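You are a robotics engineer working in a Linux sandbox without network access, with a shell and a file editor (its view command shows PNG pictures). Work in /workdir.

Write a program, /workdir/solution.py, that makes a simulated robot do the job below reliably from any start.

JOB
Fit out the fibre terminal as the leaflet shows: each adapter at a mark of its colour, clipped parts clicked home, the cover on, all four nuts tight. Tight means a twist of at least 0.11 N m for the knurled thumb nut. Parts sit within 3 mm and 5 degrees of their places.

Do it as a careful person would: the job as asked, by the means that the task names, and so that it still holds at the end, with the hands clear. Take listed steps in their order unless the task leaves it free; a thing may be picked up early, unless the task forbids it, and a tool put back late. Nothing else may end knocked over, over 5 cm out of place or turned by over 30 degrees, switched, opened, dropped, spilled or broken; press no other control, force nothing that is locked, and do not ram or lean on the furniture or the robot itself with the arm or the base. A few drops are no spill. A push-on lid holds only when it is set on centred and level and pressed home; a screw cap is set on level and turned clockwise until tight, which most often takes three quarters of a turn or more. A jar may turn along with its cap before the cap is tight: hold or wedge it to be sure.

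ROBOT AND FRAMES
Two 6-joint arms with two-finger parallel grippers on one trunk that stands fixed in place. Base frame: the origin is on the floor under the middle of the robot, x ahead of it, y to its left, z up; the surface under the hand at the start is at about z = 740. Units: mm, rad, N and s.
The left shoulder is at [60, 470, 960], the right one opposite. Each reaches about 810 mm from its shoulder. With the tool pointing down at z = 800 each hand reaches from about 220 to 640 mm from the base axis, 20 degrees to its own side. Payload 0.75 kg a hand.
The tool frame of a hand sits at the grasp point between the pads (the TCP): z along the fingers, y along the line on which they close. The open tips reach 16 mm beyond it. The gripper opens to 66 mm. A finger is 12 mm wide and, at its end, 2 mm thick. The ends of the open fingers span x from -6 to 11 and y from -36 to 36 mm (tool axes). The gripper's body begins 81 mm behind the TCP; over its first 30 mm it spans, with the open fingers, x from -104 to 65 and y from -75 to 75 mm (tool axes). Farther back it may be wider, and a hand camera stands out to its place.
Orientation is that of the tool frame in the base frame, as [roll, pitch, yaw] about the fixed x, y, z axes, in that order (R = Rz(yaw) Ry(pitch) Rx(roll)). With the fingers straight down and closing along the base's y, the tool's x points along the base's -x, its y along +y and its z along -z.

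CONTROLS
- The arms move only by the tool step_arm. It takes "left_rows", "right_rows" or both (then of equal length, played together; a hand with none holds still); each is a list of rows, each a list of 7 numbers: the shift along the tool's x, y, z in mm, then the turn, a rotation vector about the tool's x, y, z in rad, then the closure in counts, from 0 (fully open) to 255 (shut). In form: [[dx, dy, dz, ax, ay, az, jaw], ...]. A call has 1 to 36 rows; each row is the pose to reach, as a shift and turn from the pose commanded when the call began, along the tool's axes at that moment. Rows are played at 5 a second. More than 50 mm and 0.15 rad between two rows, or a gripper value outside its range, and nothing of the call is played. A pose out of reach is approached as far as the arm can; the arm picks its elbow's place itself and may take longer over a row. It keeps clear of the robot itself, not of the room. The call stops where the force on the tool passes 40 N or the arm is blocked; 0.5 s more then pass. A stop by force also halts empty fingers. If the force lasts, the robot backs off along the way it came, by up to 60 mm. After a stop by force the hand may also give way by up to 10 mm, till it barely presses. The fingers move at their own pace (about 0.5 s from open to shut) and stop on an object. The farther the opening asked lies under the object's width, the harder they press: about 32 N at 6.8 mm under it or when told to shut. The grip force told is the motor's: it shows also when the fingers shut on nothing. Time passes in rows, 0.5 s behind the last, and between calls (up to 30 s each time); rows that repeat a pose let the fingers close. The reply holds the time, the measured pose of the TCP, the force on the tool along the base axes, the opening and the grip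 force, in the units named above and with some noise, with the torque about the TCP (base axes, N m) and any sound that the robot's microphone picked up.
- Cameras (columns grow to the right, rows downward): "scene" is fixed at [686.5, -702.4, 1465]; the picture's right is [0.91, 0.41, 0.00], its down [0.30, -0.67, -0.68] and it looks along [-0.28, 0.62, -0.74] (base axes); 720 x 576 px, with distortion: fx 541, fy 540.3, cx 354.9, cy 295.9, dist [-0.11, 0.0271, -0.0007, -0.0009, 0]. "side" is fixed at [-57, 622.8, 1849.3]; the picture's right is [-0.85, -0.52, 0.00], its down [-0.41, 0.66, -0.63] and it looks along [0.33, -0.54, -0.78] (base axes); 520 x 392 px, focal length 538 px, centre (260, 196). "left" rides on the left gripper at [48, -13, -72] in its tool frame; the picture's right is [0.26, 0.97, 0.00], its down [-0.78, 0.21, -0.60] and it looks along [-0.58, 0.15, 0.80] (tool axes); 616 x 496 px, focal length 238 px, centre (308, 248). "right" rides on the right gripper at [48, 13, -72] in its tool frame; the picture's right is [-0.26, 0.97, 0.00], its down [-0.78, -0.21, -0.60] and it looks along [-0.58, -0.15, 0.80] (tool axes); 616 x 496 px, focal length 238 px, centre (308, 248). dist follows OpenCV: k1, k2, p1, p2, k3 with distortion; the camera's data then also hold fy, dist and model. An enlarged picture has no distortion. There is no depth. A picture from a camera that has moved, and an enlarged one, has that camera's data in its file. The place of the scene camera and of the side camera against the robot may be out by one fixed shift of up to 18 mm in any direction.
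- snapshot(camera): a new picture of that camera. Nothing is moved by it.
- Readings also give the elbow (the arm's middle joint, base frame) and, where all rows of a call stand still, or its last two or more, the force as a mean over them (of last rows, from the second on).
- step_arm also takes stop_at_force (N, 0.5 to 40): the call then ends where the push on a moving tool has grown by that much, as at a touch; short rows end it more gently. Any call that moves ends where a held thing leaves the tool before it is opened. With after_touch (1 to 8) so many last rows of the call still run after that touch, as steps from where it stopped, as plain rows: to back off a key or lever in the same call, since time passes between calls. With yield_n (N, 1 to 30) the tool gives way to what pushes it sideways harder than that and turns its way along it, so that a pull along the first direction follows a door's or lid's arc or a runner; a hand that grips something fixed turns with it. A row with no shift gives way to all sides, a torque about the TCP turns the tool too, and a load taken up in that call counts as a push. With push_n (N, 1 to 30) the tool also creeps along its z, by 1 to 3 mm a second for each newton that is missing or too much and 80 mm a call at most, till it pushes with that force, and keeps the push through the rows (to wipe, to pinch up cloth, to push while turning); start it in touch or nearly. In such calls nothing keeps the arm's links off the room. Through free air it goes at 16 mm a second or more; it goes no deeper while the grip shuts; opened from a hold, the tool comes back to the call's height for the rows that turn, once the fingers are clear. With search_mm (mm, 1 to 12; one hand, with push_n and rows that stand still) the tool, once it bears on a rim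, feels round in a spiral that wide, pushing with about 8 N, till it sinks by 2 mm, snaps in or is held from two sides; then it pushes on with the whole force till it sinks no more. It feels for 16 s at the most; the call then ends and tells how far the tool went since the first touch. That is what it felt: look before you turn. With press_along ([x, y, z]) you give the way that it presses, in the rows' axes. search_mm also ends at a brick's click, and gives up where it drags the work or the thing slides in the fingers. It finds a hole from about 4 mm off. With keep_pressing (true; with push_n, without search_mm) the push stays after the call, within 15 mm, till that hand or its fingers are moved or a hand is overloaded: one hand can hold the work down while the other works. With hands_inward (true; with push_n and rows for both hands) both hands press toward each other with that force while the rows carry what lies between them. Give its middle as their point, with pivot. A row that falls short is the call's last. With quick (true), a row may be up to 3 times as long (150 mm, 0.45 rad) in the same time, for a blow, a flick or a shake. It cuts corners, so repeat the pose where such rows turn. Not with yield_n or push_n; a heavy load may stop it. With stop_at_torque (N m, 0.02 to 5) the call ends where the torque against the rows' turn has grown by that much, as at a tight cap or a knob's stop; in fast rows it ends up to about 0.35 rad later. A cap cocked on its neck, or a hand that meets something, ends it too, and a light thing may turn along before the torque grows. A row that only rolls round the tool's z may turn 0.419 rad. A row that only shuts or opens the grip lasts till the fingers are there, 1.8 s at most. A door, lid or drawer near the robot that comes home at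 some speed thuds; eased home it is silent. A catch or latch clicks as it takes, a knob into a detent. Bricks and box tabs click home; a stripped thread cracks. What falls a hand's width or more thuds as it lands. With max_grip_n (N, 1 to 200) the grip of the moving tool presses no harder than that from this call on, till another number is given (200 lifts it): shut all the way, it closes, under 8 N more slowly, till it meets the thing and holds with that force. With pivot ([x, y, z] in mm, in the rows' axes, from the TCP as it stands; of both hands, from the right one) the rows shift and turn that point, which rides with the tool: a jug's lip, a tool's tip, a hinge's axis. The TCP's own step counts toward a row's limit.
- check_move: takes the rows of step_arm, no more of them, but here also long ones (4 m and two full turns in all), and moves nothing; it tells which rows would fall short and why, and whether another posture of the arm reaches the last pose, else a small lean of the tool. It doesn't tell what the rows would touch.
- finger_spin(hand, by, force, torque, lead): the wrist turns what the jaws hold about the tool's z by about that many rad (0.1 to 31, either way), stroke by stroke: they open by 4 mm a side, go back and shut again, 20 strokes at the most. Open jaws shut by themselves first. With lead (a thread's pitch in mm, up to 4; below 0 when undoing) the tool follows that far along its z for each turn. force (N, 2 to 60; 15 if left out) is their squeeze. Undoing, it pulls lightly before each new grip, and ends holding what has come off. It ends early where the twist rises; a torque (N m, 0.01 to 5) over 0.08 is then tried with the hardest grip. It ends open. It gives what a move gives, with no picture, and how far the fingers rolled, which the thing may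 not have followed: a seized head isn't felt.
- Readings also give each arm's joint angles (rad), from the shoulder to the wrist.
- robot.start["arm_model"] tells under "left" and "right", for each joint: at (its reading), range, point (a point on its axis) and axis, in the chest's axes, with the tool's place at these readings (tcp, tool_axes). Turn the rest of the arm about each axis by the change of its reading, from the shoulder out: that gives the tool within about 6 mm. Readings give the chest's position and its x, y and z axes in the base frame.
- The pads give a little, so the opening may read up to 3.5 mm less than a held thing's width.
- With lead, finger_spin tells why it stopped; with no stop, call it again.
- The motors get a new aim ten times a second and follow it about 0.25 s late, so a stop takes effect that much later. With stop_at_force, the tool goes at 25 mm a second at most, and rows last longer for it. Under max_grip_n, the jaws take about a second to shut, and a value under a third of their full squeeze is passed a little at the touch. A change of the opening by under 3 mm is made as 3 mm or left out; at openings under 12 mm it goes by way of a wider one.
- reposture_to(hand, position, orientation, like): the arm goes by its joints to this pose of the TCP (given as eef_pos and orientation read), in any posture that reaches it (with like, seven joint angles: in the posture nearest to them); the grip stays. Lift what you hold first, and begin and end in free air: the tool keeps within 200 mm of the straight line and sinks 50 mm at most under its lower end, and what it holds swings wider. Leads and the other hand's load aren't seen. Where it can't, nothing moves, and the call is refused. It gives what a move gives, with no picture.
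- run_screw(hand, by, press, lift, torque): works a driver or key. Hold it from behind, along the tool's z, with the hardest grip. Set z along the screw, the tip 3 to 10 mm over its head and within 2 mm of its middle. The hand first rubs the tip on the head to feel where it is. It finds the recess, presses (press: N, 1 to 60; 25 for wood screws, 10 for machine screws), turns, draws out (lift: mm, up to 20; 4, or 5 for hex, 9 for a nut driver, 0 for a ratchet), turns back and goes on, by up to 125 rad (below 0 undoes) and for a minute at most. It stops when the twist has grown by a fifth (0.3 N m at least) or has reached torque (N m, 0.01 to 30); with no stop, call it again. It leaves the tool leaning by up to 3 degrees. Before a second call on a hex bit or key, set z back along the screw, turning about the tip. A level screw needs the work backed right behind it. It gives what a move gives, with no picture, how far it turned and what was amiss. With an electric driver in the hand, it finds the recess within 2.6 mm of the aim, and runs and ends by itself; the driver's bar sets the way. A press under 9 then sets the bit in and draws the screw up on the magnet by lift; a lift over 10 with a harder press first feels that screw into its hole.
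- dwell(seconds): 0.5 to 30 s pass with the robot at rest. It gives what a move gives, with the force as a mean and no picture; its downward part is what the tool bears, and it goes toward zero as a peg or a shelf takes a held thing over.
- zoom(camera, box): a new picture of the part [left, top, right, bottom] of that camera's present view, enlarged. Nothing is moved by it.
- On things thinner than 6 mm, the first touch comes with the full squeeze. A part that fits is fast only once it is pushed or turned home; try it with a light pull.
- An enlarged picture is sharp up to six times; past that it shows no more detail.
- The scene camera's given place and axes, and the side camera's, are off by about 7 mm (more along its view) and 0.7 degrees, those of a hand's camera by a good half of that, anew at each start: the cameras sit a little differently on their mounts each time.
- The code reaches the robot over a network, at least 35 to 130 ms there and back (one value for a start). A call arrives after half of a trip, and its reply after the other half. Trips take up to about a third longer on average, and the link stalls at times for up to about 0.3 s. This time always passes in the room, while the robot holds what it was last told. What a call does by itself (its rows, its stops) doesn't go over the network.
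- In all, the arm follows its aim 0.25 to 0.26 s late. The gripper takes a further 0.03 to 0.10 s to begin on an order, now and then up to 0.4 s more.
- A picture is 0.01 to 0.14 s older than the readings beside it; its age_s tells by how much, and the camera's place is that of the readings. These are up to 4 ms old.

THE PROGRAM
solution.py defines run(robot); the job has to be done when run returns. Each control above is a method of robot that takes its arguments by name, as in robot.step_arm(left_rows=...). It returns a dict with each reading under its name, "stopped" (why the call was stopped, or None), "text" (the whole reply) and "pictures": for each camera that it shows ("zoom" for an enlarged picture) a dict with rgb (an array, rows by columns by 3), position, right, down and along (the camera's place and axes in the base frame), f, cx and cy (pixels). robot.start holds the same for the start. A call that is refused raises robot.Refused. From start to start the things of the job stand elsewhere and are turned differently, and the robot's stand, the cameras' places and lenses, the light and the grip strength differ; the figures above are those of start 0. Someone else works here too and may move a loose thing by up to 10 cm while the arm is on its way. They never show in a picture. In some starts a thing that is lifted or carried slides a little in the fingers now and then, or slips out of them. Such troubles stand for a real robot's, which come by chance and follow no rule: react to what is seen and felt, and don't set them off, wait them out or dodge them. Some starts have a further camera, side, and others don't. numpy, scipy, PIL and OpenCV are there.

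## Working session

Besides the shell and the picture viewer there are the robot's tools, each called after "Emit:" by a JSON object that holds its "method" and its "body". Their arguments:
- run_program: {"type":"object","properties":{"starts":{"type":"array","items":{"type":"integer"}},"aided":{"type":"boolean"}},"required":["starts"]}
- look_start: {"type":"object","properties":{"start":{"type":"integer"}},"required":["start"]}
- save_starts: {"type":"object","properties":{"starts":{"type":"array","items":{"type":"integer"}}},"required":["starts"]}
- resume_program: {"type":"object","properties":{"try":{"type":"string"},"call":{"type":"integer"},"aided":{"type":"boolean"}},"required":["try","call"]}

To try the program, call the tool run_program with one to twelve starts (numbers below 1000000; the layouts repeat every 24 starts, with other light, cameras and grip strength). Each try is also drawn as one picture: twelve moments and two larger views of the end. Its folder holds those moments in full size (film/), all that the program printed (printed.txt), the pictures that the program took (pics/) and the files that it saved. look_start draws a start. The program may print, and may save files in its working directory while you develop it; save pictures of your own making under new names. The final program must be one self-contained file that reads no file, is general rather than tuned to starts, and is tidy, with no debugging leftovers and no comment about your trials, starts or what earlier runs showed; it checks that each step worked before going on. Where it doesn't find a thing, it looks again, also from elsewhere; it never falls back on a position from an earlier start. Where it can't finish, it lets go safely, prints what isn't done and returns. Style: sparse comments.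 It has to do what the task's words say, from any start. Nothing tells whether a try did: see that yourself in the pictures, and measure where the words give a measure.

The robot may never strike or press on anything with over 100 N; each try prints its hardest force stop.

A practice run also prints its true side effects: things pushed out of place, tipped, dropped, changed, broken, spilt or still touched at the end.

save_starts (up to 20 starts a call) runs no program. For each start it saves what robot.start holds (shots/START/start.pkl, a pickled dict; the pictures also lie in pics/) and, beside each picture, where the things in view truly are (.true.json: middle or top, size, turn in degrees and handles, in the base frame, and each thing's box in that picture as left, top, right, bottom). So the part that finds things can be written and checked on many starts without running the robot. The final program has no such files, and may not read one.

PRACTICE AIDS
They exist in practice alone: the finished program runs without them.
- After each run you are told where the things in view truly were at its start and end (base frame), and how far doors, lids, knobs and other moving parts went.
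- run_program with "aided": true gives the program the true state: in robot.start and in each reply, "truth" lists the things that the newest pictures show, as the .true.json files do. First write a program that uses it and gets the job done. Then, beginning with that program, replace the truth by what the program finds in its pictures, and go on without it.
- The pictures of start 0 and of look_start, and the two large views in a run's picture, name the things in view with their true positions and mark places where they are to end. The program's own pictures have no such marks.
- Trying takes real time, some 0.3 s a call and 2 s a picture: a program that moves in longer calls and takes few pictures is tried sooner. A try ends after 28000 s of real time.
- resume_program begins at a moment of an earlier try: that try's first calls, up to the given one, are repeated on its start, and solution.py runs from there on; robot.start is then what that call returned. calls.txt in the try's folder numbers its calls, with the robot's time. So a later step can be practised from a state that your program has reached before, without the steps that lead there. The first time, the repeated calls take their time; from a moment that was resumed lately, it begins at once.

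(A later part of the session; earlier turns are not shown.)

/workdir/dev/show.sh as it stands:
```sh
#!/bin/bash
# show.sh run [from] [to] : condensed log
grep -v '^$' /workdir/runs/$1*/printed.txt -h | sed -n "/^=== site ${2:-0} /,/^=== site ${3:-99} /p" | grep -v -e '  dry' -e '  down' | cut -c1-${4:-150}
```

```bash
cd /workdir; cat src/i_plan.py src/j_hands.py
```

```text
# ---------------------------------------------------------------- planning grips and moves

def strain(arm, tools):
    """A cost of reaching tool poses: small in the middle of the arm's range, infinite beyond it."""
    q = arm.chain.ik(tools)
    over = lambda value, width: np.maximum(value / width, 0) ** 2
    cost = (over(1.0 - q[..., 2], 0.4) + over(q[..., 1] - 1.1, 0.12) + over(0.7 - q[..., 4], 0.3)
            + over(q[..., 4] - 1.85, 0.3) + over(np.abs(q[..., 3]) - 0.7, 0.8) + over(np.abs(q[..., 5]) - 1.9, 1.6))
    return np.where(within_reach(q), cost, np.inf)


def poses(p, R):
    T = np.zeros(np.broadcast_shapes(p.shape[:-1], R.shape[:-2]) + (4, 4))
    T[..., :3, :3], T[..., :3, 3], T[..., 3, 3] = R, p, 1
    return T


def combos(*values):
    return [v.ravel() for v in np.meshgrid(*map(np.asarray, values), indexing="ij")]


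def cross_ways(kind, T):
    """The level directions across which a part can be gripped: heading, width, and its length the other way."""
    R = T[:3, :3]
    if kind.round and abs(R[2, 2]) > 0.7:
        return [(a, kind.spans[0], 0) for a in np.arange(12) * PI / 12]
    if kind.round:
        return [(heading(R[:, 2]) + PI / 2, kind.spans[0], 0), (heading(R[:, 2]), kind.spans[2], 0)]
    level = np.argsort(np.abs(R[2]))[:2]
    return [(heading(R[:, i]), kind.spans[i], min(kind.spans[j], 70)) for i, j in (level, level[::-1]) if kind.spans[i] < 58]


class Grips:
    """Tool poses that grip a part, with the jaws' openings, the widths gripped and their costs."""

    def __init__(self, tools, opening, width, tilt, cost):
        self.tools, self.opening, self.width, self.tilt, self.cost = tools, opening, width, tilt, cost

    def __len__(self):
        return len(self.cost)

    def __getitem__(self, i):
        return Grips(self.tools[i], self.opening[i], self.width[i], self.tilt[i], self.cost[i])

    def feasible(self, arm, relief):
        """Those that the arm can take without touching anything, best first."""
        cost = self.cost + strain(arm, self.tools)
        grips = Grips(self.tools, self.opening, self.width, self.tilt, cost)[np.isfinite(cost)]
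        if len(grips):
            clear = relief.clearance(grips.tools, grips.opening)
            roomy = relief.clearance(grips.tools, grips.opening + 5)
            grips.cost = np.where(clear > 0.3, grips.cost + 0.5 * (roomy < 0.3), np.inf)
        order = np.argsort(grips.cost)
        return grips[order[np.isfinite(grips.cost[order])]]


def grips_on(kind, T, ways, tilts=(0,), rolls=(0,), skews=(0,), shifts=(0,), pad=PAD_X, floor=1.2):
    """Grips across the given ways: tilted about the closing line, rolled, turned askew or shifted along the part."""
    way, side, tilt, roll, skew, shift, gap_each = combos(range(len(ways)), (0, PI), rad(tilts), rad(rolls), rad(skews),
                                                          shifts, (8, 4.5, 2.5))
    angle, width, length = np.array(ways)[way].T
    R = about(2, angle + side + skew - PI / 2) @ DOWN @ about(1, tilt) @ about(0, roll)
    pinch = apply(T, kind.pinch if T[2, 2] > 0.9 else kind.bulk.centre)
    along = np.c_[-np.sin(angle), np.cos(angle), 0 * angle] * (shift * np.maximum(length - 24, 0) / 2)[:, None]
    tools = poses(pinch + along - R @ np.array([pad, 0, TIP - 3.5]), R)
    opening = np.minimum(width / np.cos(skew) + 12 * np.abs(np.tan(skew)) + 2 * gap_each, OPEN)
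    lowest = (tools[:, 2, 3] + R[:, 2, 2] * TIP + np.minimum(R[:, 2, 0] * -1.6, R[:, 2, 0] * 8.3)
              - np.abs(R[:, 2, 1]) * (opening / 2 + 1.4))
    tools[:, 2, 3] += np.maximum(TABLE + floor - lowest, 0)
    top = apply(T, kind.hull)[:, 2].max()
    higher_tip = np.maximum(lowest, TABLE + floor) + np.abs(R[:, 2, 1]) * (opening + width) / 2
    cost = ((tilt / 0.55) ** 2 + (roll / 0.2) ** 2 + (skew / 0.25) ** 2 + np.abs(shift) + 2.5 / gap_each
            + 0.01 * width)
    keep = (higher_tip < top - 2) & ((length > 24) | (shift == 0))
    return Grips(tools, opening, width, tilt, cost)[keep]


def fitting_grips(kind, T):
    """The upright grips with which a part goes into the shell."""
    ways = cross_ways(kind, T) if kind.round else [(heading(T[:3, kind.across]), kind.spans[kind.across], 0)]
    return grips_on(kind, T, ways, pad=1.0 if kind is nut else PAD_X)


def carrying_grips(kind, T):
    if kind in (shell_kind, cover):
        return grips_on(kind, T, cross_ways(kind, T), tilts=(0, 8, -8, 16, -16, 24, -24))
    crooked = dict(rolls=(0, 12, -12), skews=(0, 18, -18), shifts=(0, 1, -1))
    return grips_on(kind, T, cross_ways(kind, T), tilts=(0, 12, -12, 24, -24, 33, -33, 40, -40, -45, -49),
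                    **({} if kind.round else crooked))


def site_tools(site, W):
    """The tool poses in which a part can be held when it sits at its site."""
    kind, T = site.kind, W @ site.at
    ways = [(heading(T[:3, 1]), kind.spans[1], 0)]
    if kind is nut:
        ways = [(heading(T[:3, 1]) + a, kind.spans[1], 0) for a in np.arange(4) * PI / 4]
    return grips_on(kind, T, ways).tools[::3]


def fitters(arms, site, W):
    return [arm for arm in arms if strain(arm, site_tools(site, W)).min() < 1.3]


class Move:
    """Picking a part up and setting it down elsewhere, where it comes to rest at T."""

    def __init__(self, arm, grip, release, T, cost):
        self.arm, self.grip, self.release, self.T, self.cost = arm, grip, release, T, cost


SPOTS = np.stack(combos(np.arange(200, 640, 12.0), np.arange(-520, 420, 12.0)), -1)
RESIDUE = rad(14)


def set_downs(arm, kind, grips, T, after, relief, wish, limit):
    """Moves with one of the grips that leave the part turned by after (one rotation for each grip), or that about z."""
    spots = SPOTS[(look_up(relief.room, SPOTS) > kind.bulk.size.min() / 2 + 6) & np.isfinite(wish(SPOTS))]
    rng, found = np.random.default_rng(len(spots)), []
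    for k in range(len(grips) if len(spots) else 0):
        grip, (tipped, settled) = grips[k], after(grips[k])
        spot, yaw = spots[rng.integers(len(spots), size=1500)], rng.uniform(-PI, PI, 1500)
        turn = poses(np.c_[spot, 0 * yaw], about(2, yaw))
        rest = kind.resting(settled @ T[:3, :3], 0, 0)
        tools = turn @ kind.resting(tipped @ T[:3, :3], 0, 0) @ inv(T) @ grip.tools
        tools[:, 2, 3] += 0.5
        cost = grip.cost + strain(arm, tools) + wish(spot) + 0.1 * np.abs(yaw) + norm(spot - T[:2, 3], axis=1) / 600
        best = np.argsort(cost)[:min(np.isfinite(cost).sum(), 400)]
        if len(best):
            foot = apply(rest, kind.hull) @ np.swapaxes(turn[best, :3, :3], 1, 2) + turn[best, None, :3, 3]
            room = look_up(relief.room, foot).min(1)
            free = (room > 6) & (relief.clearance(tools[best], grip.width + 12) > 0.3)
            total = np.where(free, cost[best] + 2 * np.maximum(1 - room / 24, 0), np.inf)
            found += [Move(arm, grip, tools[best[i]], turn[best[i]] @ rest, total[i])
                      for i in np.argsort(total)[:limit] if free[i]]
    return found


def varied(grips, count):
    """The best grips that differ in their leaning."""
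    chosen = []
    for k, tool in enumerate(grips.tools):
        if len(chosen) < count and all(np.abs(tool[:3, :3] - grips.tools[j, :3, :3]).max() > 0.19 for j in chosen):
            chosen.append(k)
    return grips[np.array(chosen, int)]


def carries(arm, kind, T, around, without, wish, limit=2):
    grips = varied(carrying_grips(kind, T).feasible(arm, around), 12)
    return set_downs(arm, kind, grips, T, lambda grip: (np.eye(3), np.eye(3)), without, wish, limit)


def tippings(arm, kind, T, around, without, wish, limit=2):
    """Moves that tip a part over by a quarter turn towards standing; it drops the last bit by itself."""
    top = T[:3, 2]
    ways = [way for way in cross_ways(kind, T) if abs(np.cos(way[0]) * top[0] + np.sin(way[0]) * top[1]) < 0.3 and way[2] < 30]
    if abs(top[2]) > 0.7 and not kind.round:
        ways = ways[:1] if len(ways) < 2 else [max(ways, key=lambda way: abs(np.cos(way[0] - heading(T[:3, 0]))))]
    if not ways:
        return []
    grips = grips_on(kind, T, ways, tilts=(-38, -43, -47, 30, 35), skews=(0,))
    if abs(top[2]) < 0.7:
        grips = grips[grips.tools[:, :3, 2] @ top < 0]

    def after(grip):
        axis = -np.sign(grip.tilt) * grip.tools[:3, 1]
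        return rot(axis * (PI / 2 - RESIDUE)), rot(axis * PI / 2)

    return set_downs(arm, kind, varied(grips.feasible(arm, around), 4), T, after, without, wish, limit)


def near_shoulders(arms, avoid=None):
    """A wish for spots that are well within the reach of one of these arms."""
    def wish(spots):
        r = np.min([norm(spots - arm.chain.shoulder[:2], axis=1) for arm in arms], 0)
        cost = (np.maximum(r - 480, 0) / 90) ** 2 + (np.maximum(270 - spots[:, 0], 0) / 50) ** 2
        return cost if avoid is None else np.where(avoid(spots), np.inf, cost)
    return wish


class Planner:
    """Finds the few moves that bring a part upright to where a fitting arm can take it."""

    def __init__(self, arms, relief_with, kind):
        self.arms, self.relief_with, self.kind = arms, relief_with, kind
        self.without = relief_with(None)

    def take(self, T, takers):
        """The best arm and grip for fitting the part that lies at T, if any."""
        if T[2, 2] < 0.9:
            return None
        around = self.relief_with(T)
        options = [(arm, fitting_grips(self.kind, T).feasible(arm, around)) for arm in takers]
        options = [(arm, grips[0]) for arm, grips in options if len(grips)]
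        return min(options, key=lambda option: option[1].cost, default=None)

    def moves(self, T, takers, tip):
        around, wish = self.relief_with(T), near_shoulders(takers)
        found = [move for arm in self.arms
                 for move in (tippings if tip else carries)(arm, self.kind, T, around, self.without, wish)]
        return sorted(found, key=lambda move: move.cost)

    def route(self, T, takers, depth):
        """A list of that many moves after which the part can be taken, or None."""
        if depth == 0:
            return [] if self.take(T, takers) else None
        quarters = 0 if T[2, 2] > 0.9 else 1 if abs(T[2, 2]) < 0.7 else 2
        options = self.moves(T, takers if depth == 1 else self.arms, True)[:6] if 0 < quarters <= depth else []
        if quarters < depth:
            options += self.moves(T, takers, False)[:(12, 8, 4, 3)[depth - 1]]
        for move in options:
            rest = self.route(move.T, takers, depth - 1)
            if rest is not None:
                return [move] + rest
        return None


def shell_distance(points, spots, yaws):
    """How far points lie outside the shell, for each of its poses."""
    d = points[None, :, :2] - spots[:, None]
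    cos, sin = np.cos(yaws)[:, None], np.sin(yaws)[:, None]
    x, y = np.abs(d[..., 0] * cos + d[..., 1] * sin), np.abs(d[..., 1] * cos - d[..., 0] * sin)
    return np.minimum(np.hypot(np.maximum(x - 100, 0), np.maximum(y - 69, 0)), np.hypot(np.maximum(x - 113, 0), y) - 8)


def swept_distance(points, W, spots, yaws):
    """The same along the shell's straight way from W to each pose."""
    yaw = heading(W[:, 0])
    return np.min([shell_distance(points, W[:2, 3] + s * (spots - W[:2, 3]), yaw + s * (yaws - yaw))
                   for s in (0.25, 0.5, 0.75, 1)], 0)


def shell_places(arms, W, sites, parts, usable):
    """Poses to drag the shell to so that every site is in reach, with the parts in the way, easiest first."""
    dx, dy, turn = combos(np.arange(-200, 101, 10.0), np.arange(-200, 201, 10.0), rad(np.arange(-90, 91, 7.5)))
    spots, yaws = W[:2, 3] + np.c_[dx, dy], heading(W[:, 0]) + turn
    place = lambda P: P @ np.swapaxes(about(2, yaws), 1, 2)[..., :2] + spots[:, None]
    at = place(np.array([site.at[:3, 3] for site in sites]))
    reach = np.min([norm(at - arm.chain.shoulder[:2], axis=2) for arm in arms], 0)
    cost = ((np.maximum(reach.max(1) - 550, 0) / 22) ** 2 + (np.maximum(300 - at[..., 0].min(1), 0) / 40) ** 2
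            + np.hypot(dx, dy) / 250 + 0.5 * np.abs(turn) + 0.7 * ((dx != 0) | (dy != 0) | (turn != 0)))
    rim = np.array([(x, y, 0) for x in (-95, 0, 95) for y in (-63, 63)] + [(x, 0, 0) for x in COVER_STUDS])
    good = (reach.max(1) < 582) & (at[..., 0].min(1) > 250) & look_up(usable, place(rim)).all(1)
    for part in parts:
        if part.kind is cover:
            shoulder = min((arm.chain.shoulder for arm in arms), key=lambda p: norm(p - part.middle))
            good &= norm(spots - shoulder[:2], axis=1) < 578
    spots, yaws, cost = spots[good], yaws[good], cost[good]
    moved = (norm(spots - W[:2, 3], axis=1) > 1) | (np.abs(yaws - heading(W[:, 0])) > 0.01)
    blocked = []
    for part in parts:
        foot = np.unique(np.round(apply(part.T, part.kind.hull)[:, :2] / 4) * 4, axis=0)
        blocked.append(moved & (swept_distance(foot, W, spots, yaws).min(1) < 10))
        cost = cost + blocked[-1] * {cover: 8, deck: 1.6}.get(part.kind, 1)
    return [(flat(*spots[k], TABLE, yaws[k]), [part for part, b in zip(parts, blocked) if b[k]])
            for k in np.argsort(cost)[:200]]


# ---------------------------------------------------------------- moving about, picking up and setting down

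def fit_thing(view, shape, T, others, info, stages, reaches=(1.5, 0.8, 0.5), axes=None):
    """Fits a shape that is expected at T in the base frame; info and stages are along the base's axes or the given ones."""
    F = pose(apply(T, shape.centre), axes)
    own, start = inv(F) @ T, inv(view.camera) @ F

    def edges(C):
        back = inv(view.camera @ C)
        return Edges(view, [(shape, own)], C, [(s, back @ at) for s, at in others], inv(F) @ pose(Z * TABLE), F[2, :3])

    C = hunt(edges, start, np.zeros(3), stages, 500)
    fit = refine([edges(C)], C, start, info, reaches)
    fit.world = view.camera @ fit.T @ own
    return fit


def levelled(kind, T):
    """The resting pose on the table that is nearest to T."""
    R = T[:3, :3]
    k = np.abs(R[2]).argmax()
    up = unit(R[:, 2] * [1, 1, 0]) if kind.round and k < 2 else Z * np.sign(R[2, k])
    now = R[:, 2] if kind.round and k < 2 else R[:, k]
    return kind.resting(rot(unit(np.cross(now, up)) * angle_between(now, up)) @ R, *apply(T, kind.bulk.centre)[:2])


ON_TABLE = spread((6, 6, 0.7), (0.4, 0.4, 12))
NEARBY = (((2.5, 2.5, 0.3), (0.1, 0.1, 6), 0.002, 1.5), ((0.8, 0.8, 0.3), (0.1, 0.1, 2), 0.002, 0.6))


class Bench:
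    """What is known of the table, and the arms' ways across it."""

    def __init__(self, robot):
        self.robot = robot
        self.arms = [Arm(robot, "right"), Arm(robot, "left")]
        self.shell, self.loose, self.sites = Part(shell_kind, None), [], []
        self.ground = np.full(MAP_SIZE[::-1], TABLE, np.float32)
        self.ground[:PLATFORM_X] = PLATFORM_TOP
        self.usable = np.zeros(self.ground.shape, np.uint8)
        self.held, self.grasp, self.hand, self.mirages = None, None, self.arms[0], []

    @property
    def W(self):
        return self.shell.T

    def seated(self):
        return [Part(site.kind, self.W @ site.at) for site in self.sites if site.filled]

    def parts(self, but=None):
        return [part for part in [self.shell] + self.seated() + self.loose if part is not but and part is not self.held]

    def relief(self, but=None, extra=()):
        return Relief(self.ground, self.usable, self.parts(but) + list(extra))

    def around(self, point, but=None, within=70):
        return [(part.kind.shape, part.T) for part in self.parts(but)
                if norm((part.middle - point)[:2]) < within + part.kind.radius]

    def park(self, arm):
        T = pose((300, 1.15 * arm.chain.shoulder[1], 990), DOWN)
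        if norm(arm.tool[:3, 3] - T[:3, 3]) > 25:
            self.go(arm, T)

    def travel(self, arm, T, jaw=None):
        for other in self.arms:
            if other is not arm:
                self.park(other)
        self.hand = arm
        self.go(arm, T, jaw)

    def go(self, arm, T, jaw=None):
        """Up, across and down again, no higher than what lies between demands."""
        relief, start = self.relief(), arm.tool
        load = None if self.held is None else apply(self.grasp, self.held.kind.hull)
        opening = max(arm.opening, jaw or 0)
        lowest = lambda tool: apply(tool, np.vstack([FINGERS, BODY] + ([] if load is None else [load])))[:, 2].min()

        def column(tool, level):
            rise = max(level - lowest(tool), 0)
            qs = arm.chain.ik(np.array([shifted(tool, Z * h) for h in np.linspace(0, rise, int(rise / 22) + 2)]))
            qs[1:, 2] = np.maximum(qs[1:, 2], np.minimum(qs[0, 2], 0.55))
            return list(qs)

        for level in TABLE + np.array([22, 36, 50, 65, 85, 110, 150, 200]):
            up, down = column(start, level), column(T, level)[::-1]
            a, b = up[-1], down[0]
            count = int(np.abs((b - a) * [14, 12, 10, 8, 8, 8]).max()) + 2
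            across = np.array([arm.chain.fk(a + (b - a) * s) for s in np.linspace(0, 1, 6 * count)])
            if min(relief.clearance(across, o, load).min() for o in (opening, arm.opening)) > 7:
                break
        s = np.linspace(0, 1, count + 1)[1:]
        across = [a + (b - a) * u for u in 0.5 * s + 0.25 * (1 - np.cos(PI * s))]
        rising = norm(up[-1] - up[0]) > 1e-3
        if rising and jaw is not None and not arm.glide(up[1:], rest=False):
            raise Trouble("the arm was stopped on its way up")
        path = (up[1:] + [a] if rising and jaw is None else []) + across
        if not arm.glide(path + ([b] + down[1:] if norm(down[-1] - b) > 1e-3 else []), jaw):
            raise Trouble("the arm was stopped on its way")

    def sight_part(self, arm, part):
        """Fits a loose part from where the hand is; returns its pose as that arm sees it, or None."""
        view = close_up(arm, part.middle, part.kind.radius + 9)
        if view is None:
            return None
        fit = fit_thing(view, part.kind.shape, part.T, self.around(part.middle, part), ON_TABLE, NEARBY)
        LOG(view, fit, "sight " + part.kind.name)
        return fit.world if fit.support > 0.62 and fit.count > 30 else None

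    def pick(self, arm, part, grip):
        """Has a last look at the part from just above it, and takes it."""
        kind, planned = part.kind, part.T
        look = nudge(grip.tools, (-7, 0, -45, 0, 0, 0))
        relief = self.relief()
        while relief.clearance(look[None], grip.opening + 8)[0] < 5 and look[2, 3] < 900:
            look = shifted(look, Z * 6)
        self.travel(arm, look, jaw=grip.opening)
        seen = self.sight_part(arm, part)
        if seen is None:
            raise Lost(part)
        if kind.round and abs(planned[2, 2]) > 0.9:
            seen = shifted(planned, apply(seen, kind.bulk.centre) - part.middle)
        part.T = levelled(kind, seen)
        change = gap(planned, part.T)
        if norm(change[:3]) > 4 or norm(change[3:]) > 0.14:
            raise Trouble("the " + kind.name + " lies a little differently")
        tool = shifted(part.T @ inv(planned) @ grip.tools, apply(seen, kind.bulk.centre) - part.middle)
        above = shifted(tool, Z * max(apply(part.T, kind.hull)[:, 2].max() + 8 - apply(tool, Z * TIP)[2], 8))
        way = np.array([arm.chain.fk(q) for q in arm.line(above, 6)])
        if relief.clearance(way, grip.opening).min() < 2:
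            self.go(arm, above)
        aim = arm.settle_over(above, [Z * TIP], 1.1, 3)
        drop = (tool - above)[:3, 3]
        free = arm.glide([arm.chain.ik(shifted(aim, drop * s)) for s in (0.4, 0.75, 1)])
        for _ in range(2):
            SAY("  down", (arm.tool - tool)[:3, 3])
            if free and arm.tool[2, 3] > tool[2, 3] + 1:
                drop = drop + np.clip((tool - arm.tool)[:3, 3], -3, 3)
                free = arm.glide([arm.chain.ik(shifted(aim, drop))])
        if not free or arm.tool[2, 3] > tool[2, 3] + 3:
            arm.slide(shifted(above, Z * 15))
            raise Trouble("the fingers did not get round the " + kind.name)
        SAY("pick", kind.name, arm.name, "miss", gap(tool, arm.tool)[:3], "z", seen[2, 3] - part.T[2, 3], "change", change[:3])
        arm.stay(3, jaw=0)
        SAY("  opening", arm.opening, grip.width)
        if not grip.width - 4.5 < arm.opening < grip.width + 3:
            arm.stay(2, jaw=grip.opening + 4)
            arm.slide(shifted(above, Z * 15))
            raise Lost(part)
        self.held, self.grasp = part, inv(arm.tool) @ shifted(part.T, apply(seen, kind.bulk.centre) - part.middle)
        self.grasp[1, 3] -= apply(self.grasp, kind.pinch if part.T[2, 2] > 0.9 else kind.bulk.centre)[1]
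        self.width, self.taken_at, arm.load = arm.opening, arm.tool, kind.weight

    def dropped(self, arm):
        return abs(arm.opening - self.width) > 4 or "left the tool" in arm.stop

    def check_hold(self, arm):
        if self.dropped(arm):
            raise Trouble("the " + self.held.kind.name + " slipped out of the fingers")

    def let_go(self, arm, rise=30):
        arm.load = 0.0
        arm.play([arm.command(arm.q)] * 3, jaw=min(self.width + 7.5, OPEN))
        self.held = None
        arm.slide(shifted(arm.tool, Z * rise), 10, rest=False)

    def set_down(self, arm, tool, T):
        self.travel(arm, shifted(tool, Z * 6))
        arm.slide(tool, 3)
        self.check_hold(arm)
        self.held.T = T
        self.let_go(arm)

    def carry(self, part, move):
        self.pick(move.arm, part, move.grip)
        self.set_down(move.arm, move.release, levelled(part.kind, move.T))


class Lost(Trouble):
    def __init__(self, part):
        super().__init__("the " + part.kind.name + " is not where it should be")
        self.part = part
```

```bash
cd /workdir; cat src/k_spot.py src/l_survey.py
```

```text
# ---------------------------------------------------------------- spotting things on the table

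LEAFLET = Shape([(0, 300, -215, 215, -1, 0, WHITE)])
LEAFLET_SLOPE = turned(Y, -rad(60))


def fit_leaflet(view, W):
    """The pose of the middle of the leaflet's foot, somewhere behind the shell, and how well it fits."""
    best = flat(W[0, 3] + 230, W[1, 3], TABLE)
    for reach, blur in ((1.0, 2.5), (0.15, 1.0)):
        edges = Edges(view, [(LEAFLET, LEAFLET_SLOPE)], inv(view.camera) @ best, floor=HERE)
        dx, dy, yaw = combos(*(np.linspace(-r, r, n) * reach for r, n in ((110, 45), (160, 33), (0.3, 25))))
        tried = best @ poses(np.c_[dx, dy, 0 * dx], about(2, yaw))
        score = scan(edges, inv(view.camera) @ tried, blur) if len(edges.P) > 20 else 0 * dx
        best = tried[score.argmax()]
    return best, score.max()


def patches(view, scale):
    """For each material, masks of the pixels that may show it; scale is in pixels per mm."""
    light = view.log.mean(2)
    tint = view.log - light[..., None]
    tint = tint - np.median(tint[norm(tint, axis=2) < np.percentile(norm(tint, axis=2), 60)], axis=0)
    hues = np.log(ALBEDO[list(HUES)] + 12)
    likeness = unit(tint) @ unit(hues - hues.mean(1, keepdims=True)).T
    vivid = norm(tint, axis=2) > 0.16
    found = {hue: [vivid & (likeness.argmax(2) == k) & (likeness.max(2) > 0.9)] for k, hue in enumerate(HUES)}
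    square = lambda mm: np.ones((int(mm * scale) | 1,) * 2, np.uint8)
    dark = cv2.morphologyEx(light, cv2.MORPH_BLACKHAT, square(34)) * ~vivid
    broad = cv2.morphologyEx(light, cv2.MORPH_BLACKHAT, square(75)) * ~vivid
    pale = cv2.morphologyEx(light, cv2.MORPH_TOPHAT, square(26)) * ~vivid
    busy = norm(np.concatenate(view.slope(1.0), 2), axis=2) > 0.16
    found.update({BLACK: [dark > 0.33, dark > 0.6], SLATE: [broad > 0.3, broad > 0.55], WHITE: [pale > 0.12],
                  STEEL: [pale > 0.1, (pale > 0.1) | (dark > 0.35) | (busy & ~vivid)]})
    close = lambda mask, mm: cv2.morphologyEx(mask.astype(np.uint8), cv2.MORPH_CLOSE, disc(int(mm * scale) + 1))
    return {key: [close(mask, {YELLOW: 6, STEEL: 3.5}.get(key, 3)) for mask in masks] for key, masks in found.items()}


def spot(view, kind, rests, masks, scale, open_ground, others):
    """Fits of a kind of part, lying in one of the given ways, to the patches of its material."""
    guesses, step = [], max(int(2.2 * scale), 1)
    for mask, R in product(masks, rests):
        rest, size = kind.resting(R, 0, 0), np.abs(R) @ (kind.shape.size if kind is not cover else (64, 16, 60))
        half, symmetric = size[:2].min() / 2, kind.round and abs(R[2, 2]) > 0.9
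        depth = cv2.distanceTransform(mask, cv2.DIST_L2, 3)[::step, ::step] / scale
        count, labels = cv2.connectedComponents((depth > 0.55 * half).astype(np.uint8))
        for k in range(1, count):
            seeds = view.ground(np.argwhere(labels == k)[:, ::-1] * step, TABLE + 0.55 * size[2])
            seeds = seeds[open_ground(seeds)]
            if (not len(seeds) or depth[labels == k].max() > 1.3 * half + 0.6 * size[2] + 3
                    or norm(np.ptp(seeds, axis=0)) < 0.5 * (size[:2].max() - 2 * half) - 3):
                continue
            seeds, best = seeds[::len(seeds) // 150 + 1] * [1, 1, 0], (0, None, None)
            for yaw in np.arange(1 if symmetric else 6 if kind.alike or abs(R[2, 2]) > 0.9 else 12) * PI / 6:
                T = flat(*seeds.mean(0), yaw) @ rest
                edges = Edges(view, [(kind.shape, HERE)], inv(view.camera) @ T, floor=inv(T) @ pose(Z * TABLE),
                              up=T[2, :3], pixels=6 + kind.radius / 8)
                yaws = yaw + np.linspace(-PI, PI, 1 if symmetric else 3 + int(kind.radius / 12), endpoint=False) / 12
                tried = (poses(seeds[:, None], about(2, yaws)[None]) @ rest).reshape(-1, 4, 4)
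                score = scan(edges, inv(view.camera) @ tried, 1.3 * scale) if len(edges.P) > 10 else np.zeros(len(tried))
                best = max(best, (score.max(), tried[score.argmax()], mask), key=lambda guess: guess[0])
            if best[0] > 0.27 and filled(view, kind, best[1], mask) > 0.5:
                guesses.append(best)
    fits = []
    for _, T, mask in sorted(guesses, key=lambda guess: -guess[0])[:2 * kind.count + 2]:
        if all(fit.support < 0.9 or norm(apply(T, kind.bulk.centre) - apply(fit.world, kind.bulk.centre)) > 4 for fit in fits):
            fit = fit_thing(view, kind.shape, T, others, ON_TABLE, [((1.2, 1.2, 0.3), (0.1, 0.1, 3), 0.004, 1.0)], (2, 1, 0.6))
            fit.support *= min(filled(view, kind, fit.world, mask) / 0.8, 1)
            fits.append(fit)
    return fits


def filled(view, kind, T, mask):
    """The share of a part's outline in the picture that the mask fills."""
    ring = cv2.convexHull(view.pixels(apply(T, np.vstack(solids(kind.shape)))).astype(np.float32))[:, 0]
    uv = np.stack(combos(*np.linspace(ring.min(0), ring.max(0), 24).T), -1)
    uv = uv[np.isfinite(cast_all([(kind.shape, T)], view.eye, view.rays(uv) @ view.camera[:3, :3].T)[0])]
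    seen = np.round(uv[view.shows(uv)]).astype(int)
    return mask[seen[:, 1], seen[:, 0]].mean() if len(seen) > 0.6 * len(uv) else 0.0


def rests_of(kind, fallen):
    """The ways in which a part may lie: as laid out, or after a fall."""
    usual = {grommet: ON_SIDE[:1], splitter: [np.eye(3), ON_SIDE[0]]}.get(kind, [np.eye(3)])
    if not fallen or kind is cover:
        return usual
    sides = [] if kind is deck else ON_SIDE[:1] + ([] if kind.round or kind.radius > 20 else [rot(Y * PI / 2)])
    return [np.eye(3)] + sides + ([] if kind.alike else [rot(X * PI)])


def overlap(a, b):
    """Whether the middle of either part lies within the other."""
    def within(point, part):
        off = np.abs((point - part.middle) * [1, 1, 0] @ part.T[:3, :3])
        return (off < part.kind.bulk.size / 2 + 2).all()
    return within(a.middle, b) or within(b.middle, a)


# ---------------------------------------------------------------- calibrating and surveying

class Surveyor(Bench):
    """Finds the shell, calibrates both arms on it, and then finds everything else."""

    def outlook(self, arms, point, distance, yaws=np.arange(12) * PI / 6, tilts=(0, 12, 24, 36, 48), towards=None):
        """The arm and tool pose that see a point most easily from that distance, or None."""
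        relief, best = self.relief(), (np.inf, None)
        for arm in arms:
            out = heading(point - arm.chain.shoulder)
            ways = out + np.array([0, 0.7, -0.7, PI]) if towards is None else [towards]
            yaw, tilt, way = combos(yaws, rad(tilts), ways)
            tools = np.array([viewpoint(arm, point, distance, leaning(*a)) for a in zip(yaw, tilt, way)])
            cost = strain(arm, tools) + (tilt / 0.45) ** 2 + 0.05 * norm(arm.chain.ik(tools) - arm.q, axis=1)
            cost[relief.clearance(tools, OPEN) < 12] = np.inf
            if cost.min() < best[0]:
                best = cost.min(), (arm, tools[cost.argmin()])
        return best[1]

    def find_shell(self, arms, guesses=(), least=0.76):
        """Looks over the bench until the shell shows; returns the arm, its view and the fit."""
        for dx, dy in ((0, 0), (0, 120), (0, -120), (90, 60), (-90, -60), (-90, 200), (90, -200)):
            found = self.outlook(arms, self.W[:3, 3] + (dx, dy, 0), 340, yaws=(0, 0.5, -0.5))
            if found is None:
                continue
            self.travel(*found, jaw=OPEN)
            view = snapshot(found[0])
            things = [(SHELL, HERE)] + [(site.kind.shape, site.at) for site in self.sites if site.done]
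            fits = [fit_shell(view, W, things, (2.5, 6)) for W in shell_candidates(view, TABLE) + list(guesses)]
            SAY("first", [round(fit.support, 2) for fit in fits])
            fit = max(fits, key=lambda fit: fit.support, default=None)
            if fit is not None and fit.support > least:
                return found[0], view, fit
        raise Trouble("the shell is nowhere to be seen")

    def varied_poses(self, arm, count, rng):
        """Tool poses that see the shell from postures as different as possible, the nearest first."""
        tools = np.array([viewpoint(arm, self.W[:3, 3], rng.uniform(215, 330),
                                    leaning(rng.uniform(-PI, PI), rng.uniform(0, 0.6), rng.uniform(-PI, PI)))
                          for _ in range(2500)])
        tools = tools[(strain(arm, tools) < 2.5) & (self.relief().clearance(tools, OPEN) > 15)]
        q = arm.chain.ik(tools) * [2, 2, 1.5, 1, 1, 0.5]
        chosen = [norm(q - arm.q * [2, 2, 1.5, 1, 1, 0.5], axis=1).argmin()]
        while len(chosen) < count:
            chosen.append(norm(q[:, None] - q[chosen], axis=2).min(1).argmax())
        order = chosen[:1]
        while len(order) < len(set(chosen)):
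            order.append(min(set(chosen) - set(order), key=lambda k: norm(q[k] - q[order[-1]])))
        return tools[order]

    def calibrate_arm(self, arm, rng):
        views = []
        for tool in self.varied_poses(arm, 8, rng):
            self.travel(arm, tool, jaw=OPEN)
            view = snapshot(arm)
            fit = fit_shell(view, self.W)
            for W in shell_candidates(view, TABLE):
                if fit.support < 0.72 and W[:3, 0] @ self.W[:3, 0] > 0.9:
                    fit = fit_shell(view, W, widths=(2.5, 6))
            if fit.support > 0.72:
                views.append((view, fit))
                arm.sightings.append((view.motors, fit))
                fingers = fit_fingers(arm, view)
                if fingers.support > 0.9 and sum(motors is None for motors, _ in arm.sightings) < 3:
                    arm.sightings.append((None, fingers))
                self.shell.T, misses = calibrate(self.arms, self.W)
        SAY("cal", [round(f.support, 2) for v, f in views])
        return views

    def get_bearings(self):
        """Calibrates both arms on the shell and reads the colours of its marks."""
        rng = np.random.default_rng(0)
        self.shell.T = flat(420, -70, TABLE)
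        self.set_ground(flat(560, 0), 2000, 75)
        for attempt in range(3):
            arm, view, fit = self.find_shell(self.arms[:1])
            for each in self.arms:
                each.sightings = [(view.motors, fit)] if each is arm else []
            self.shell.T, _ = calibrate(self.arms, view.camera @ fit.T)
            self.set_ground(flat(self.W[0, 3] + 160, 0), 2000, 60)
            views = [self.calibrate_arm(arm, rng) for arm in self.arms]
            self.shell.T, misses = calibrate(self.arms, self.W)
            SAY("W", self.W[:3, 3], np.degrees(heading(self.W[:, 0])), "misses", misses.round(1).tolist())
            for arm in self.arms:
                SAY(arm.name, np.degrees(arm.offset), gap(arm.told_mount, arm.mount) * [1, 1, 1, 57, 57, 57])
            if min(map(len, views)) >= 5 and np.mean(misses < 7) > 0.8:
                return read_marks(views[0] + views[1])
        raise Trouble("the arms could not be calibrated on the shell")

    def set_ground(self, leaflet, width, unknown):
        """Charts the platform and the leaflet, with a margin of height for things not yet found."""
        x, y = np.meshgrid(*(np.arange(n) + c for n, c in zip(MAP_SIZE[::-1], MAP_CORNER)), indexing="ij")
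        local = apply(inv(leaflet), np.stack([x, y, 0 * x], -1))
        slope = np.clip(1.75 * (local[..., 0] + 8), 0, 280) * (np.abs(local[..., 1]) < width / 2)
        self.ground[:] = TABLE + np.maximum(slope, unknown)
        self.ground[:PLATFORM_X] = PLATFORM_TOP + unknown / 3

    def find_leaflet(self):
        for dy in (0, 90, -90):
            found = self.outlook(self.arms, self.W[:3, 3] + (220, dy, 0), 400, yaws=(0,))
            if found is not None:
                self.travel(*found, jaw=OPEN)
                leaflet, score = fit_leaflet(snapshot(found[0]), self.W)
                SAY("leaflet", leaflet[:2, 3], np.degrees(heading(leaflet[:, 0])), score)
                if score > 0.4:
                    return leaflet, 470
        return flat(self.W[0, 3] + 190, self.W[1, 3]), 2000

    def look_for(self, kinds, point, fallen=False, distance=400):
        """Parts of these kinds that show round a point and are not known yet, each with its support."""
        found = self.outlook(self.arms, point, distance, yaws=(0, 0.3, -0.3))
        found = found or self.outlook(self.arms, point, distance - 70)
        if found is None:
            return []
        self.travel(*found, jaw=OPEN)
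        view = close_up(found[0], point, 0.34 * distance)
        scale = view.f / norm(point - view.eye)
        masks, known = patches(view, scale), self.relief().fine

        def open_ground(P):
            sight = P[:, None] + (view.eye - P)[:, None] * np.linspace(0, 0.6, 12)[:, None]
            hidden = (look_up(known, sight) > np.maximum(sight[..., 2], self.ground.min()) + 1).any(1)
            return ~hidden & (P[:, 0] < 780) & (np.abs(P[:, 1]) < 620)

        others = self.around(point, within=200)
        fits = [(kind, fit) for kind in kinds
                for fit in spot(view, kind, rests_of(kind, fallen), masks[kind.shape.material[0]], scale, open_ground, others)]
        return [(fit.support, Part(kind, levelled(kind, fit.world))) for kind, fit in fits if fit.support > 0.62]

    def missing(self):
        kinds = [part.kind for part in self.loose + self.seated()]
        return [kind for kind in LOOSE if kinds.count(kind) < kind.count]

    def adopt(self, candidates, least):
        for support, part in sorted(candidates, key=lambda c: -c[0]):
            doubts = sum(other.kind is part.kind and overlap(part, other) for other in self.mirages)
            if (support > least + 0.07 * doubts and part.kind in self.missing()
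                    and not any(overlap(part, other) for other in self.loose)):
                self.loose.append(part)
                SAY("found", part.kind.name, support, part.middle, part.T[2, :3])

    def tiles(self, shift):
        """Points to look at that cover the bench, in a winding order."""
        xs, ys = np.array([280, 450, 620]) + 85 * shift, np.arange(-300, 301 + 100 * shift, 200) - 100 * shift
        return [np.array([min(x, 660), self.centre_y + y, TABLE]) for k, y in enumerate(ys) for x in xs[::(-1) ** k]]

    def search(self, near):
        """Looks for the missing parts, first round a point and then all over the bench."""
        near, candidates = np.r_[near[:2], TABLE], []
        ring = [near + 90 * rot(Z * a)[0] for a in np.arange(4) * PI / 2]
        tiles = sorted(self.tiles(0) + self.tiles(-0.6), key=lambda point: norm(point - near))
        for k, point in enumerate([near] + ring + tiles):
            if self.missing():
                candidates += self.look_for(self.missing(), point, True, 300 if k < 5 else 370)
                self.adopt(candidates, 0.78 if k < 4 else 0.7)
        self.adopt(candidates, 0.62)

    def survey(self):
        self.centre_y, leaflet = self.W[1, 3], self.find_leaflet()
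        self.set_ground(*leaflet, 45)
        candidates = sum((self.look_for(LOOSE, point) for point in self.tiles(0)), [])
        self.adopt(candidates, 0.75)
        for point in self.tiles(-0.6) + self.tiles(1):
            if self.missing():
                candidates += self.look_for(self.missing(), point, distance=360)
                self.adopt(candidates, 0.75)
        self.adopt(candidates, 0.62)
        self.set_ground(*leaflet, 0)
        middles = np.array([part.middle for part in self.loose + [self.shell]])
        cv2.fillConvexPoly(self.usable, cv2.convexHull(cells(middles).copy()), 1)
        self.usable = cv2.dilate(self.usable, disc(12))


def read_marks(sightings):
    """The kind of adapter that each slot's mark asks for."""
    marks, blueness = np.array([(x, MARK_Y, 4.05) for x in SLOTS]), [[] for _ in SLOTS]
    for view, fit in sightings:
        eye, uv = inv(fit.T)[:3, 3], view.project(apply(fit.T, marks))
        seen = view.shows(uv) & (SHELL.cast(eye, marks - eye)[2] == MARK)
        for k, colour in enumerate(view.sample(uv[None])[0]):
            if seen[k]:
                blueness[k].append(colour[2] - colour[1])
    rank = np.argsort(np.argsort([-np.median(b or [0]) for b in blueness]))
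    SAY("marks", [(len(b), round(float(np.median(b or [0])), 2)) for b in blueness])
    return [blue_adapter if r < blue_adapter.count else green_adapter for r in rank]
```

```bash
cd /workdir; ls runs | tail -8; dev/show.sh 030_start3 12 99 170 | head -120
```

```text
025_start3
026_start3
027_start3
028_start3
029_start3
030_start1
030_start3
030_start4
=== site 12 nut call 434 t 900.40 real 795.14
pick nut right miss [-0.14  0.96 -0.28] z -1.60 change [1.15 0.54 0.  ]
  opening 17.80 18.50
  shell 0.87 698 [ 0.15  0.29 -0.26 -0.14  0.22  0.21]
  held 0.93 0.92 [ 0.03  0.76  0.23 -0.49 -0.15 -0.02] [ 0.02  0.66  0.35 -0.71 -0.1   0.25]
  tap [0.12 0.25 4.11] entry 6.00 [-3.2 -1.6  6.5] []
stroke 2.91 False [-0.18 -0.15  0.  ] F [2.9 2.  1. ] T [-0.11 -0.03  0.15] 17.50 []
  nut 0.87 [-1.15 -0.59  0.14] in tool [-0.1  -1.61 23.62]
stroke 5.59 False [-0.34 -1.75 -0.  ] F [0.9 0.2 1.1] T [0.02 0.03 0.14] 17.80 []
   turn 8.49 lean [0.2  1.05 0.  ]
  nut 0.85 [ 0.01 -0.17  0.14] in tool [ 1.46 -1.55 24.69]
stroke 5.59 False [ 0.57 -0.56  0.  ] F [-2.1 -2.8 -0.1] T [ 0.1  -0.04  0.15] 17.80 []
   turn 14.08 lean [-0.14  1.39  0.  ]
  nut 0.88 [ 0.02 -0.03 -0.1 ] in tool [ 1.84 -1.74 25.11]
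stroke 5.59 False [-0.77  0.37  0.  ] F [-0.3 -1.8 -1. ] T [ 0.06 -0.07  0.17] 17.80 []
   turn 19.68 lean [0.32 1.17 0.  ]
  nut 0.85 [-0.06  0.03 -0.33] in tool [ 1.32 -2.58 25.48]
stroke 5.60 False [ 0.57 -0.1   0.  ] F [-1.5 -2.1 -0.1] T [0.1  0.11 0.15] 17.80 []
   turn 25.27 lean [-0.02  1.23  0.  ]
  nut 0.87 [0.3  0.8  0.16] in tool [ 2.25 -2.55 24.13]
stroke 5.60 False [-0.57  0.95  0.  ] F [-0.2 -0.8 -0.4] T [0.04 0.12 0.11] 17.20 []
   turn 30.87 lean [0.32 0.66 0.  ]
  nut 0.89 [0.48 0.11 0.49] in tool [ 1.11 -1.82 24.61]
stroke 5.59 False [ 0.01 -0.13  0.  ] F [ 1.1  0.6 -0.5] T [ 0.13 -0.04  0.15] 16.80 []
   turn 36.46 lean [0.31 0.74 0.  ]
  nut 0.90 [ 0.53 -0.45  0.37] in tool [ 0.56 -0.86 24.82]
stroke 1.39 False [-0.12  0.83 -0.  ] F [0.5 0.2 2.5] T [ 0.04 -0.06  0.25] 16.80 []
  shell 0.69 929 [ 0.33 -0.61  0.32  0.59 -0.31 -0.62]
   turn 37.85 lean [0.31 0.74 0.  ]
  nut 0.89 [ 0.06 -1.62  0.6 ] in tool [ 0.13  1.51 24.75]
  [527 step_arm] ['stopped in row 6 (right hand): the torque grew by the amount asked; the commanded pose is now the measured one']
stroke 0.21 True [ 0.34  0.16 -0.  ] F [8.2 6.8 1. ] T [-0.01  0.17 -0.2 ] 17.20 ['stopped in row 6 (right hand): the torque grew by the amount asked; the commanded pose 
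  shell 0.78 821 [ 2.23 -0.27  0.4  -0.21 -0.01 -0.25]
   turn 38.06 lean [0.31 0.74 0.  ]
  nut 0.89 [-0.65 -1.05 -0.34] in tool [ 0.9   0.11 24.57]
stroke 1.38 False [-2.17  4.74 -0.  ] F [5.4 5.6 5.1] T [-0.08  0.03  0.54] 16.80 []
  shell 0.71 948 [ 1.35 -1.45 -0.16  0.29 -0.02 -0.46]
   turn 39.44 lean [0.31 0.74 0.  ]
  nut 0.79 [ 3.72 -4.04 -0.08] in tool [ 2.94  3.8  24.72]
stroke 1.38 False [-2.55  4.14 -0.  ] F [3.9 4.  3.9] T [-0.08  0.02  0.47] 16.80 []
  shell 0.70 917 [ 4.82  2.22  0.07  0.02 -0.04 -0.73]
   turn 40.82 lean [0.31 0.74 0.  ]
  nut 0.80 [ 3.39 -4.44 -0.07] in tool [ 2.44  3.76 24.35]
stroke 1.38 False [-3.57  4.91 -0.  ] F [2.2 3.9 4.5] T [-0.11 -0.01  0.32] 16.80 []
  shell 0.68 911 [ 6.07  2.04  0.07 -0.03 -0.04 -0.59]
   turn 42.21 lean [0.31 0.74 0.  ]
Trying again: the nut is not on its stud
  at call 556
Trying again: the nut is not on its stud
  at call 559
  nut 0.79 [ 5.07 -5.1  -0.72] in tool [ 4.16  3.63 24.58]
stroke 1.38 False [-3.72  3.61 -0.  ] F [9.9 8.1 5.3] T [-0.1  -0.04  0.33] 16.80 []
  shell 0.69 925 [ 7.46  2.87 -0.17 -0.06 -0.02 -1.13]
   turn 43.59 lean [0. 0. 0.]
  nut 0.78 [ 5.6  -4.62 -0.72] in tool [ 6.08  3.93 24.09]
stroke 1.39 False [-3.46  5.   -0.  ] F [0.4 2.2 2. ] T [ 0.09 -0.08  0.25] 16.80 []
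  shell 0.68 936 [ 5.82  4.09  0.14  0.05  0.   -0.82]
   turn 44.97 lean [0. 0. 0.]
Trying again: the nut is not on its stud
  at call 578
  nut 0.85 [ 4.37 -5.38 -0.5 ] in tool [ 3.8   4.13 24.51]
stroke 1.39 False [-3.52  6.14 -0.  ] F [5.2 6.5 4.2] T [-0.11 -0.04  0.28] 16.80 []
  shell 0.68 918 [ 6.18  3.49 -0.18 -0.04  0.01 -0.71]
   turn 46.36 lean [0. 0. 0.]
Trying again: the nut is not on its stud
  at call 589
Trying again: the nut is not on its stud
  at call 592
Trying again: the nut is not on its stud
  at call 595
Trying again: the nut is not on its stud
  at call 598
Trying again: the nut is not on its stud
  at call 601
Trying again: the nut is not on its stud
  at call 604
Trying again: the nut is not on its stud
  at call 607
Stopped: the nut is not on its stud
Not done: nut, nut, deck, holder, holder, cover, nut, nut
END real 1159.58
```

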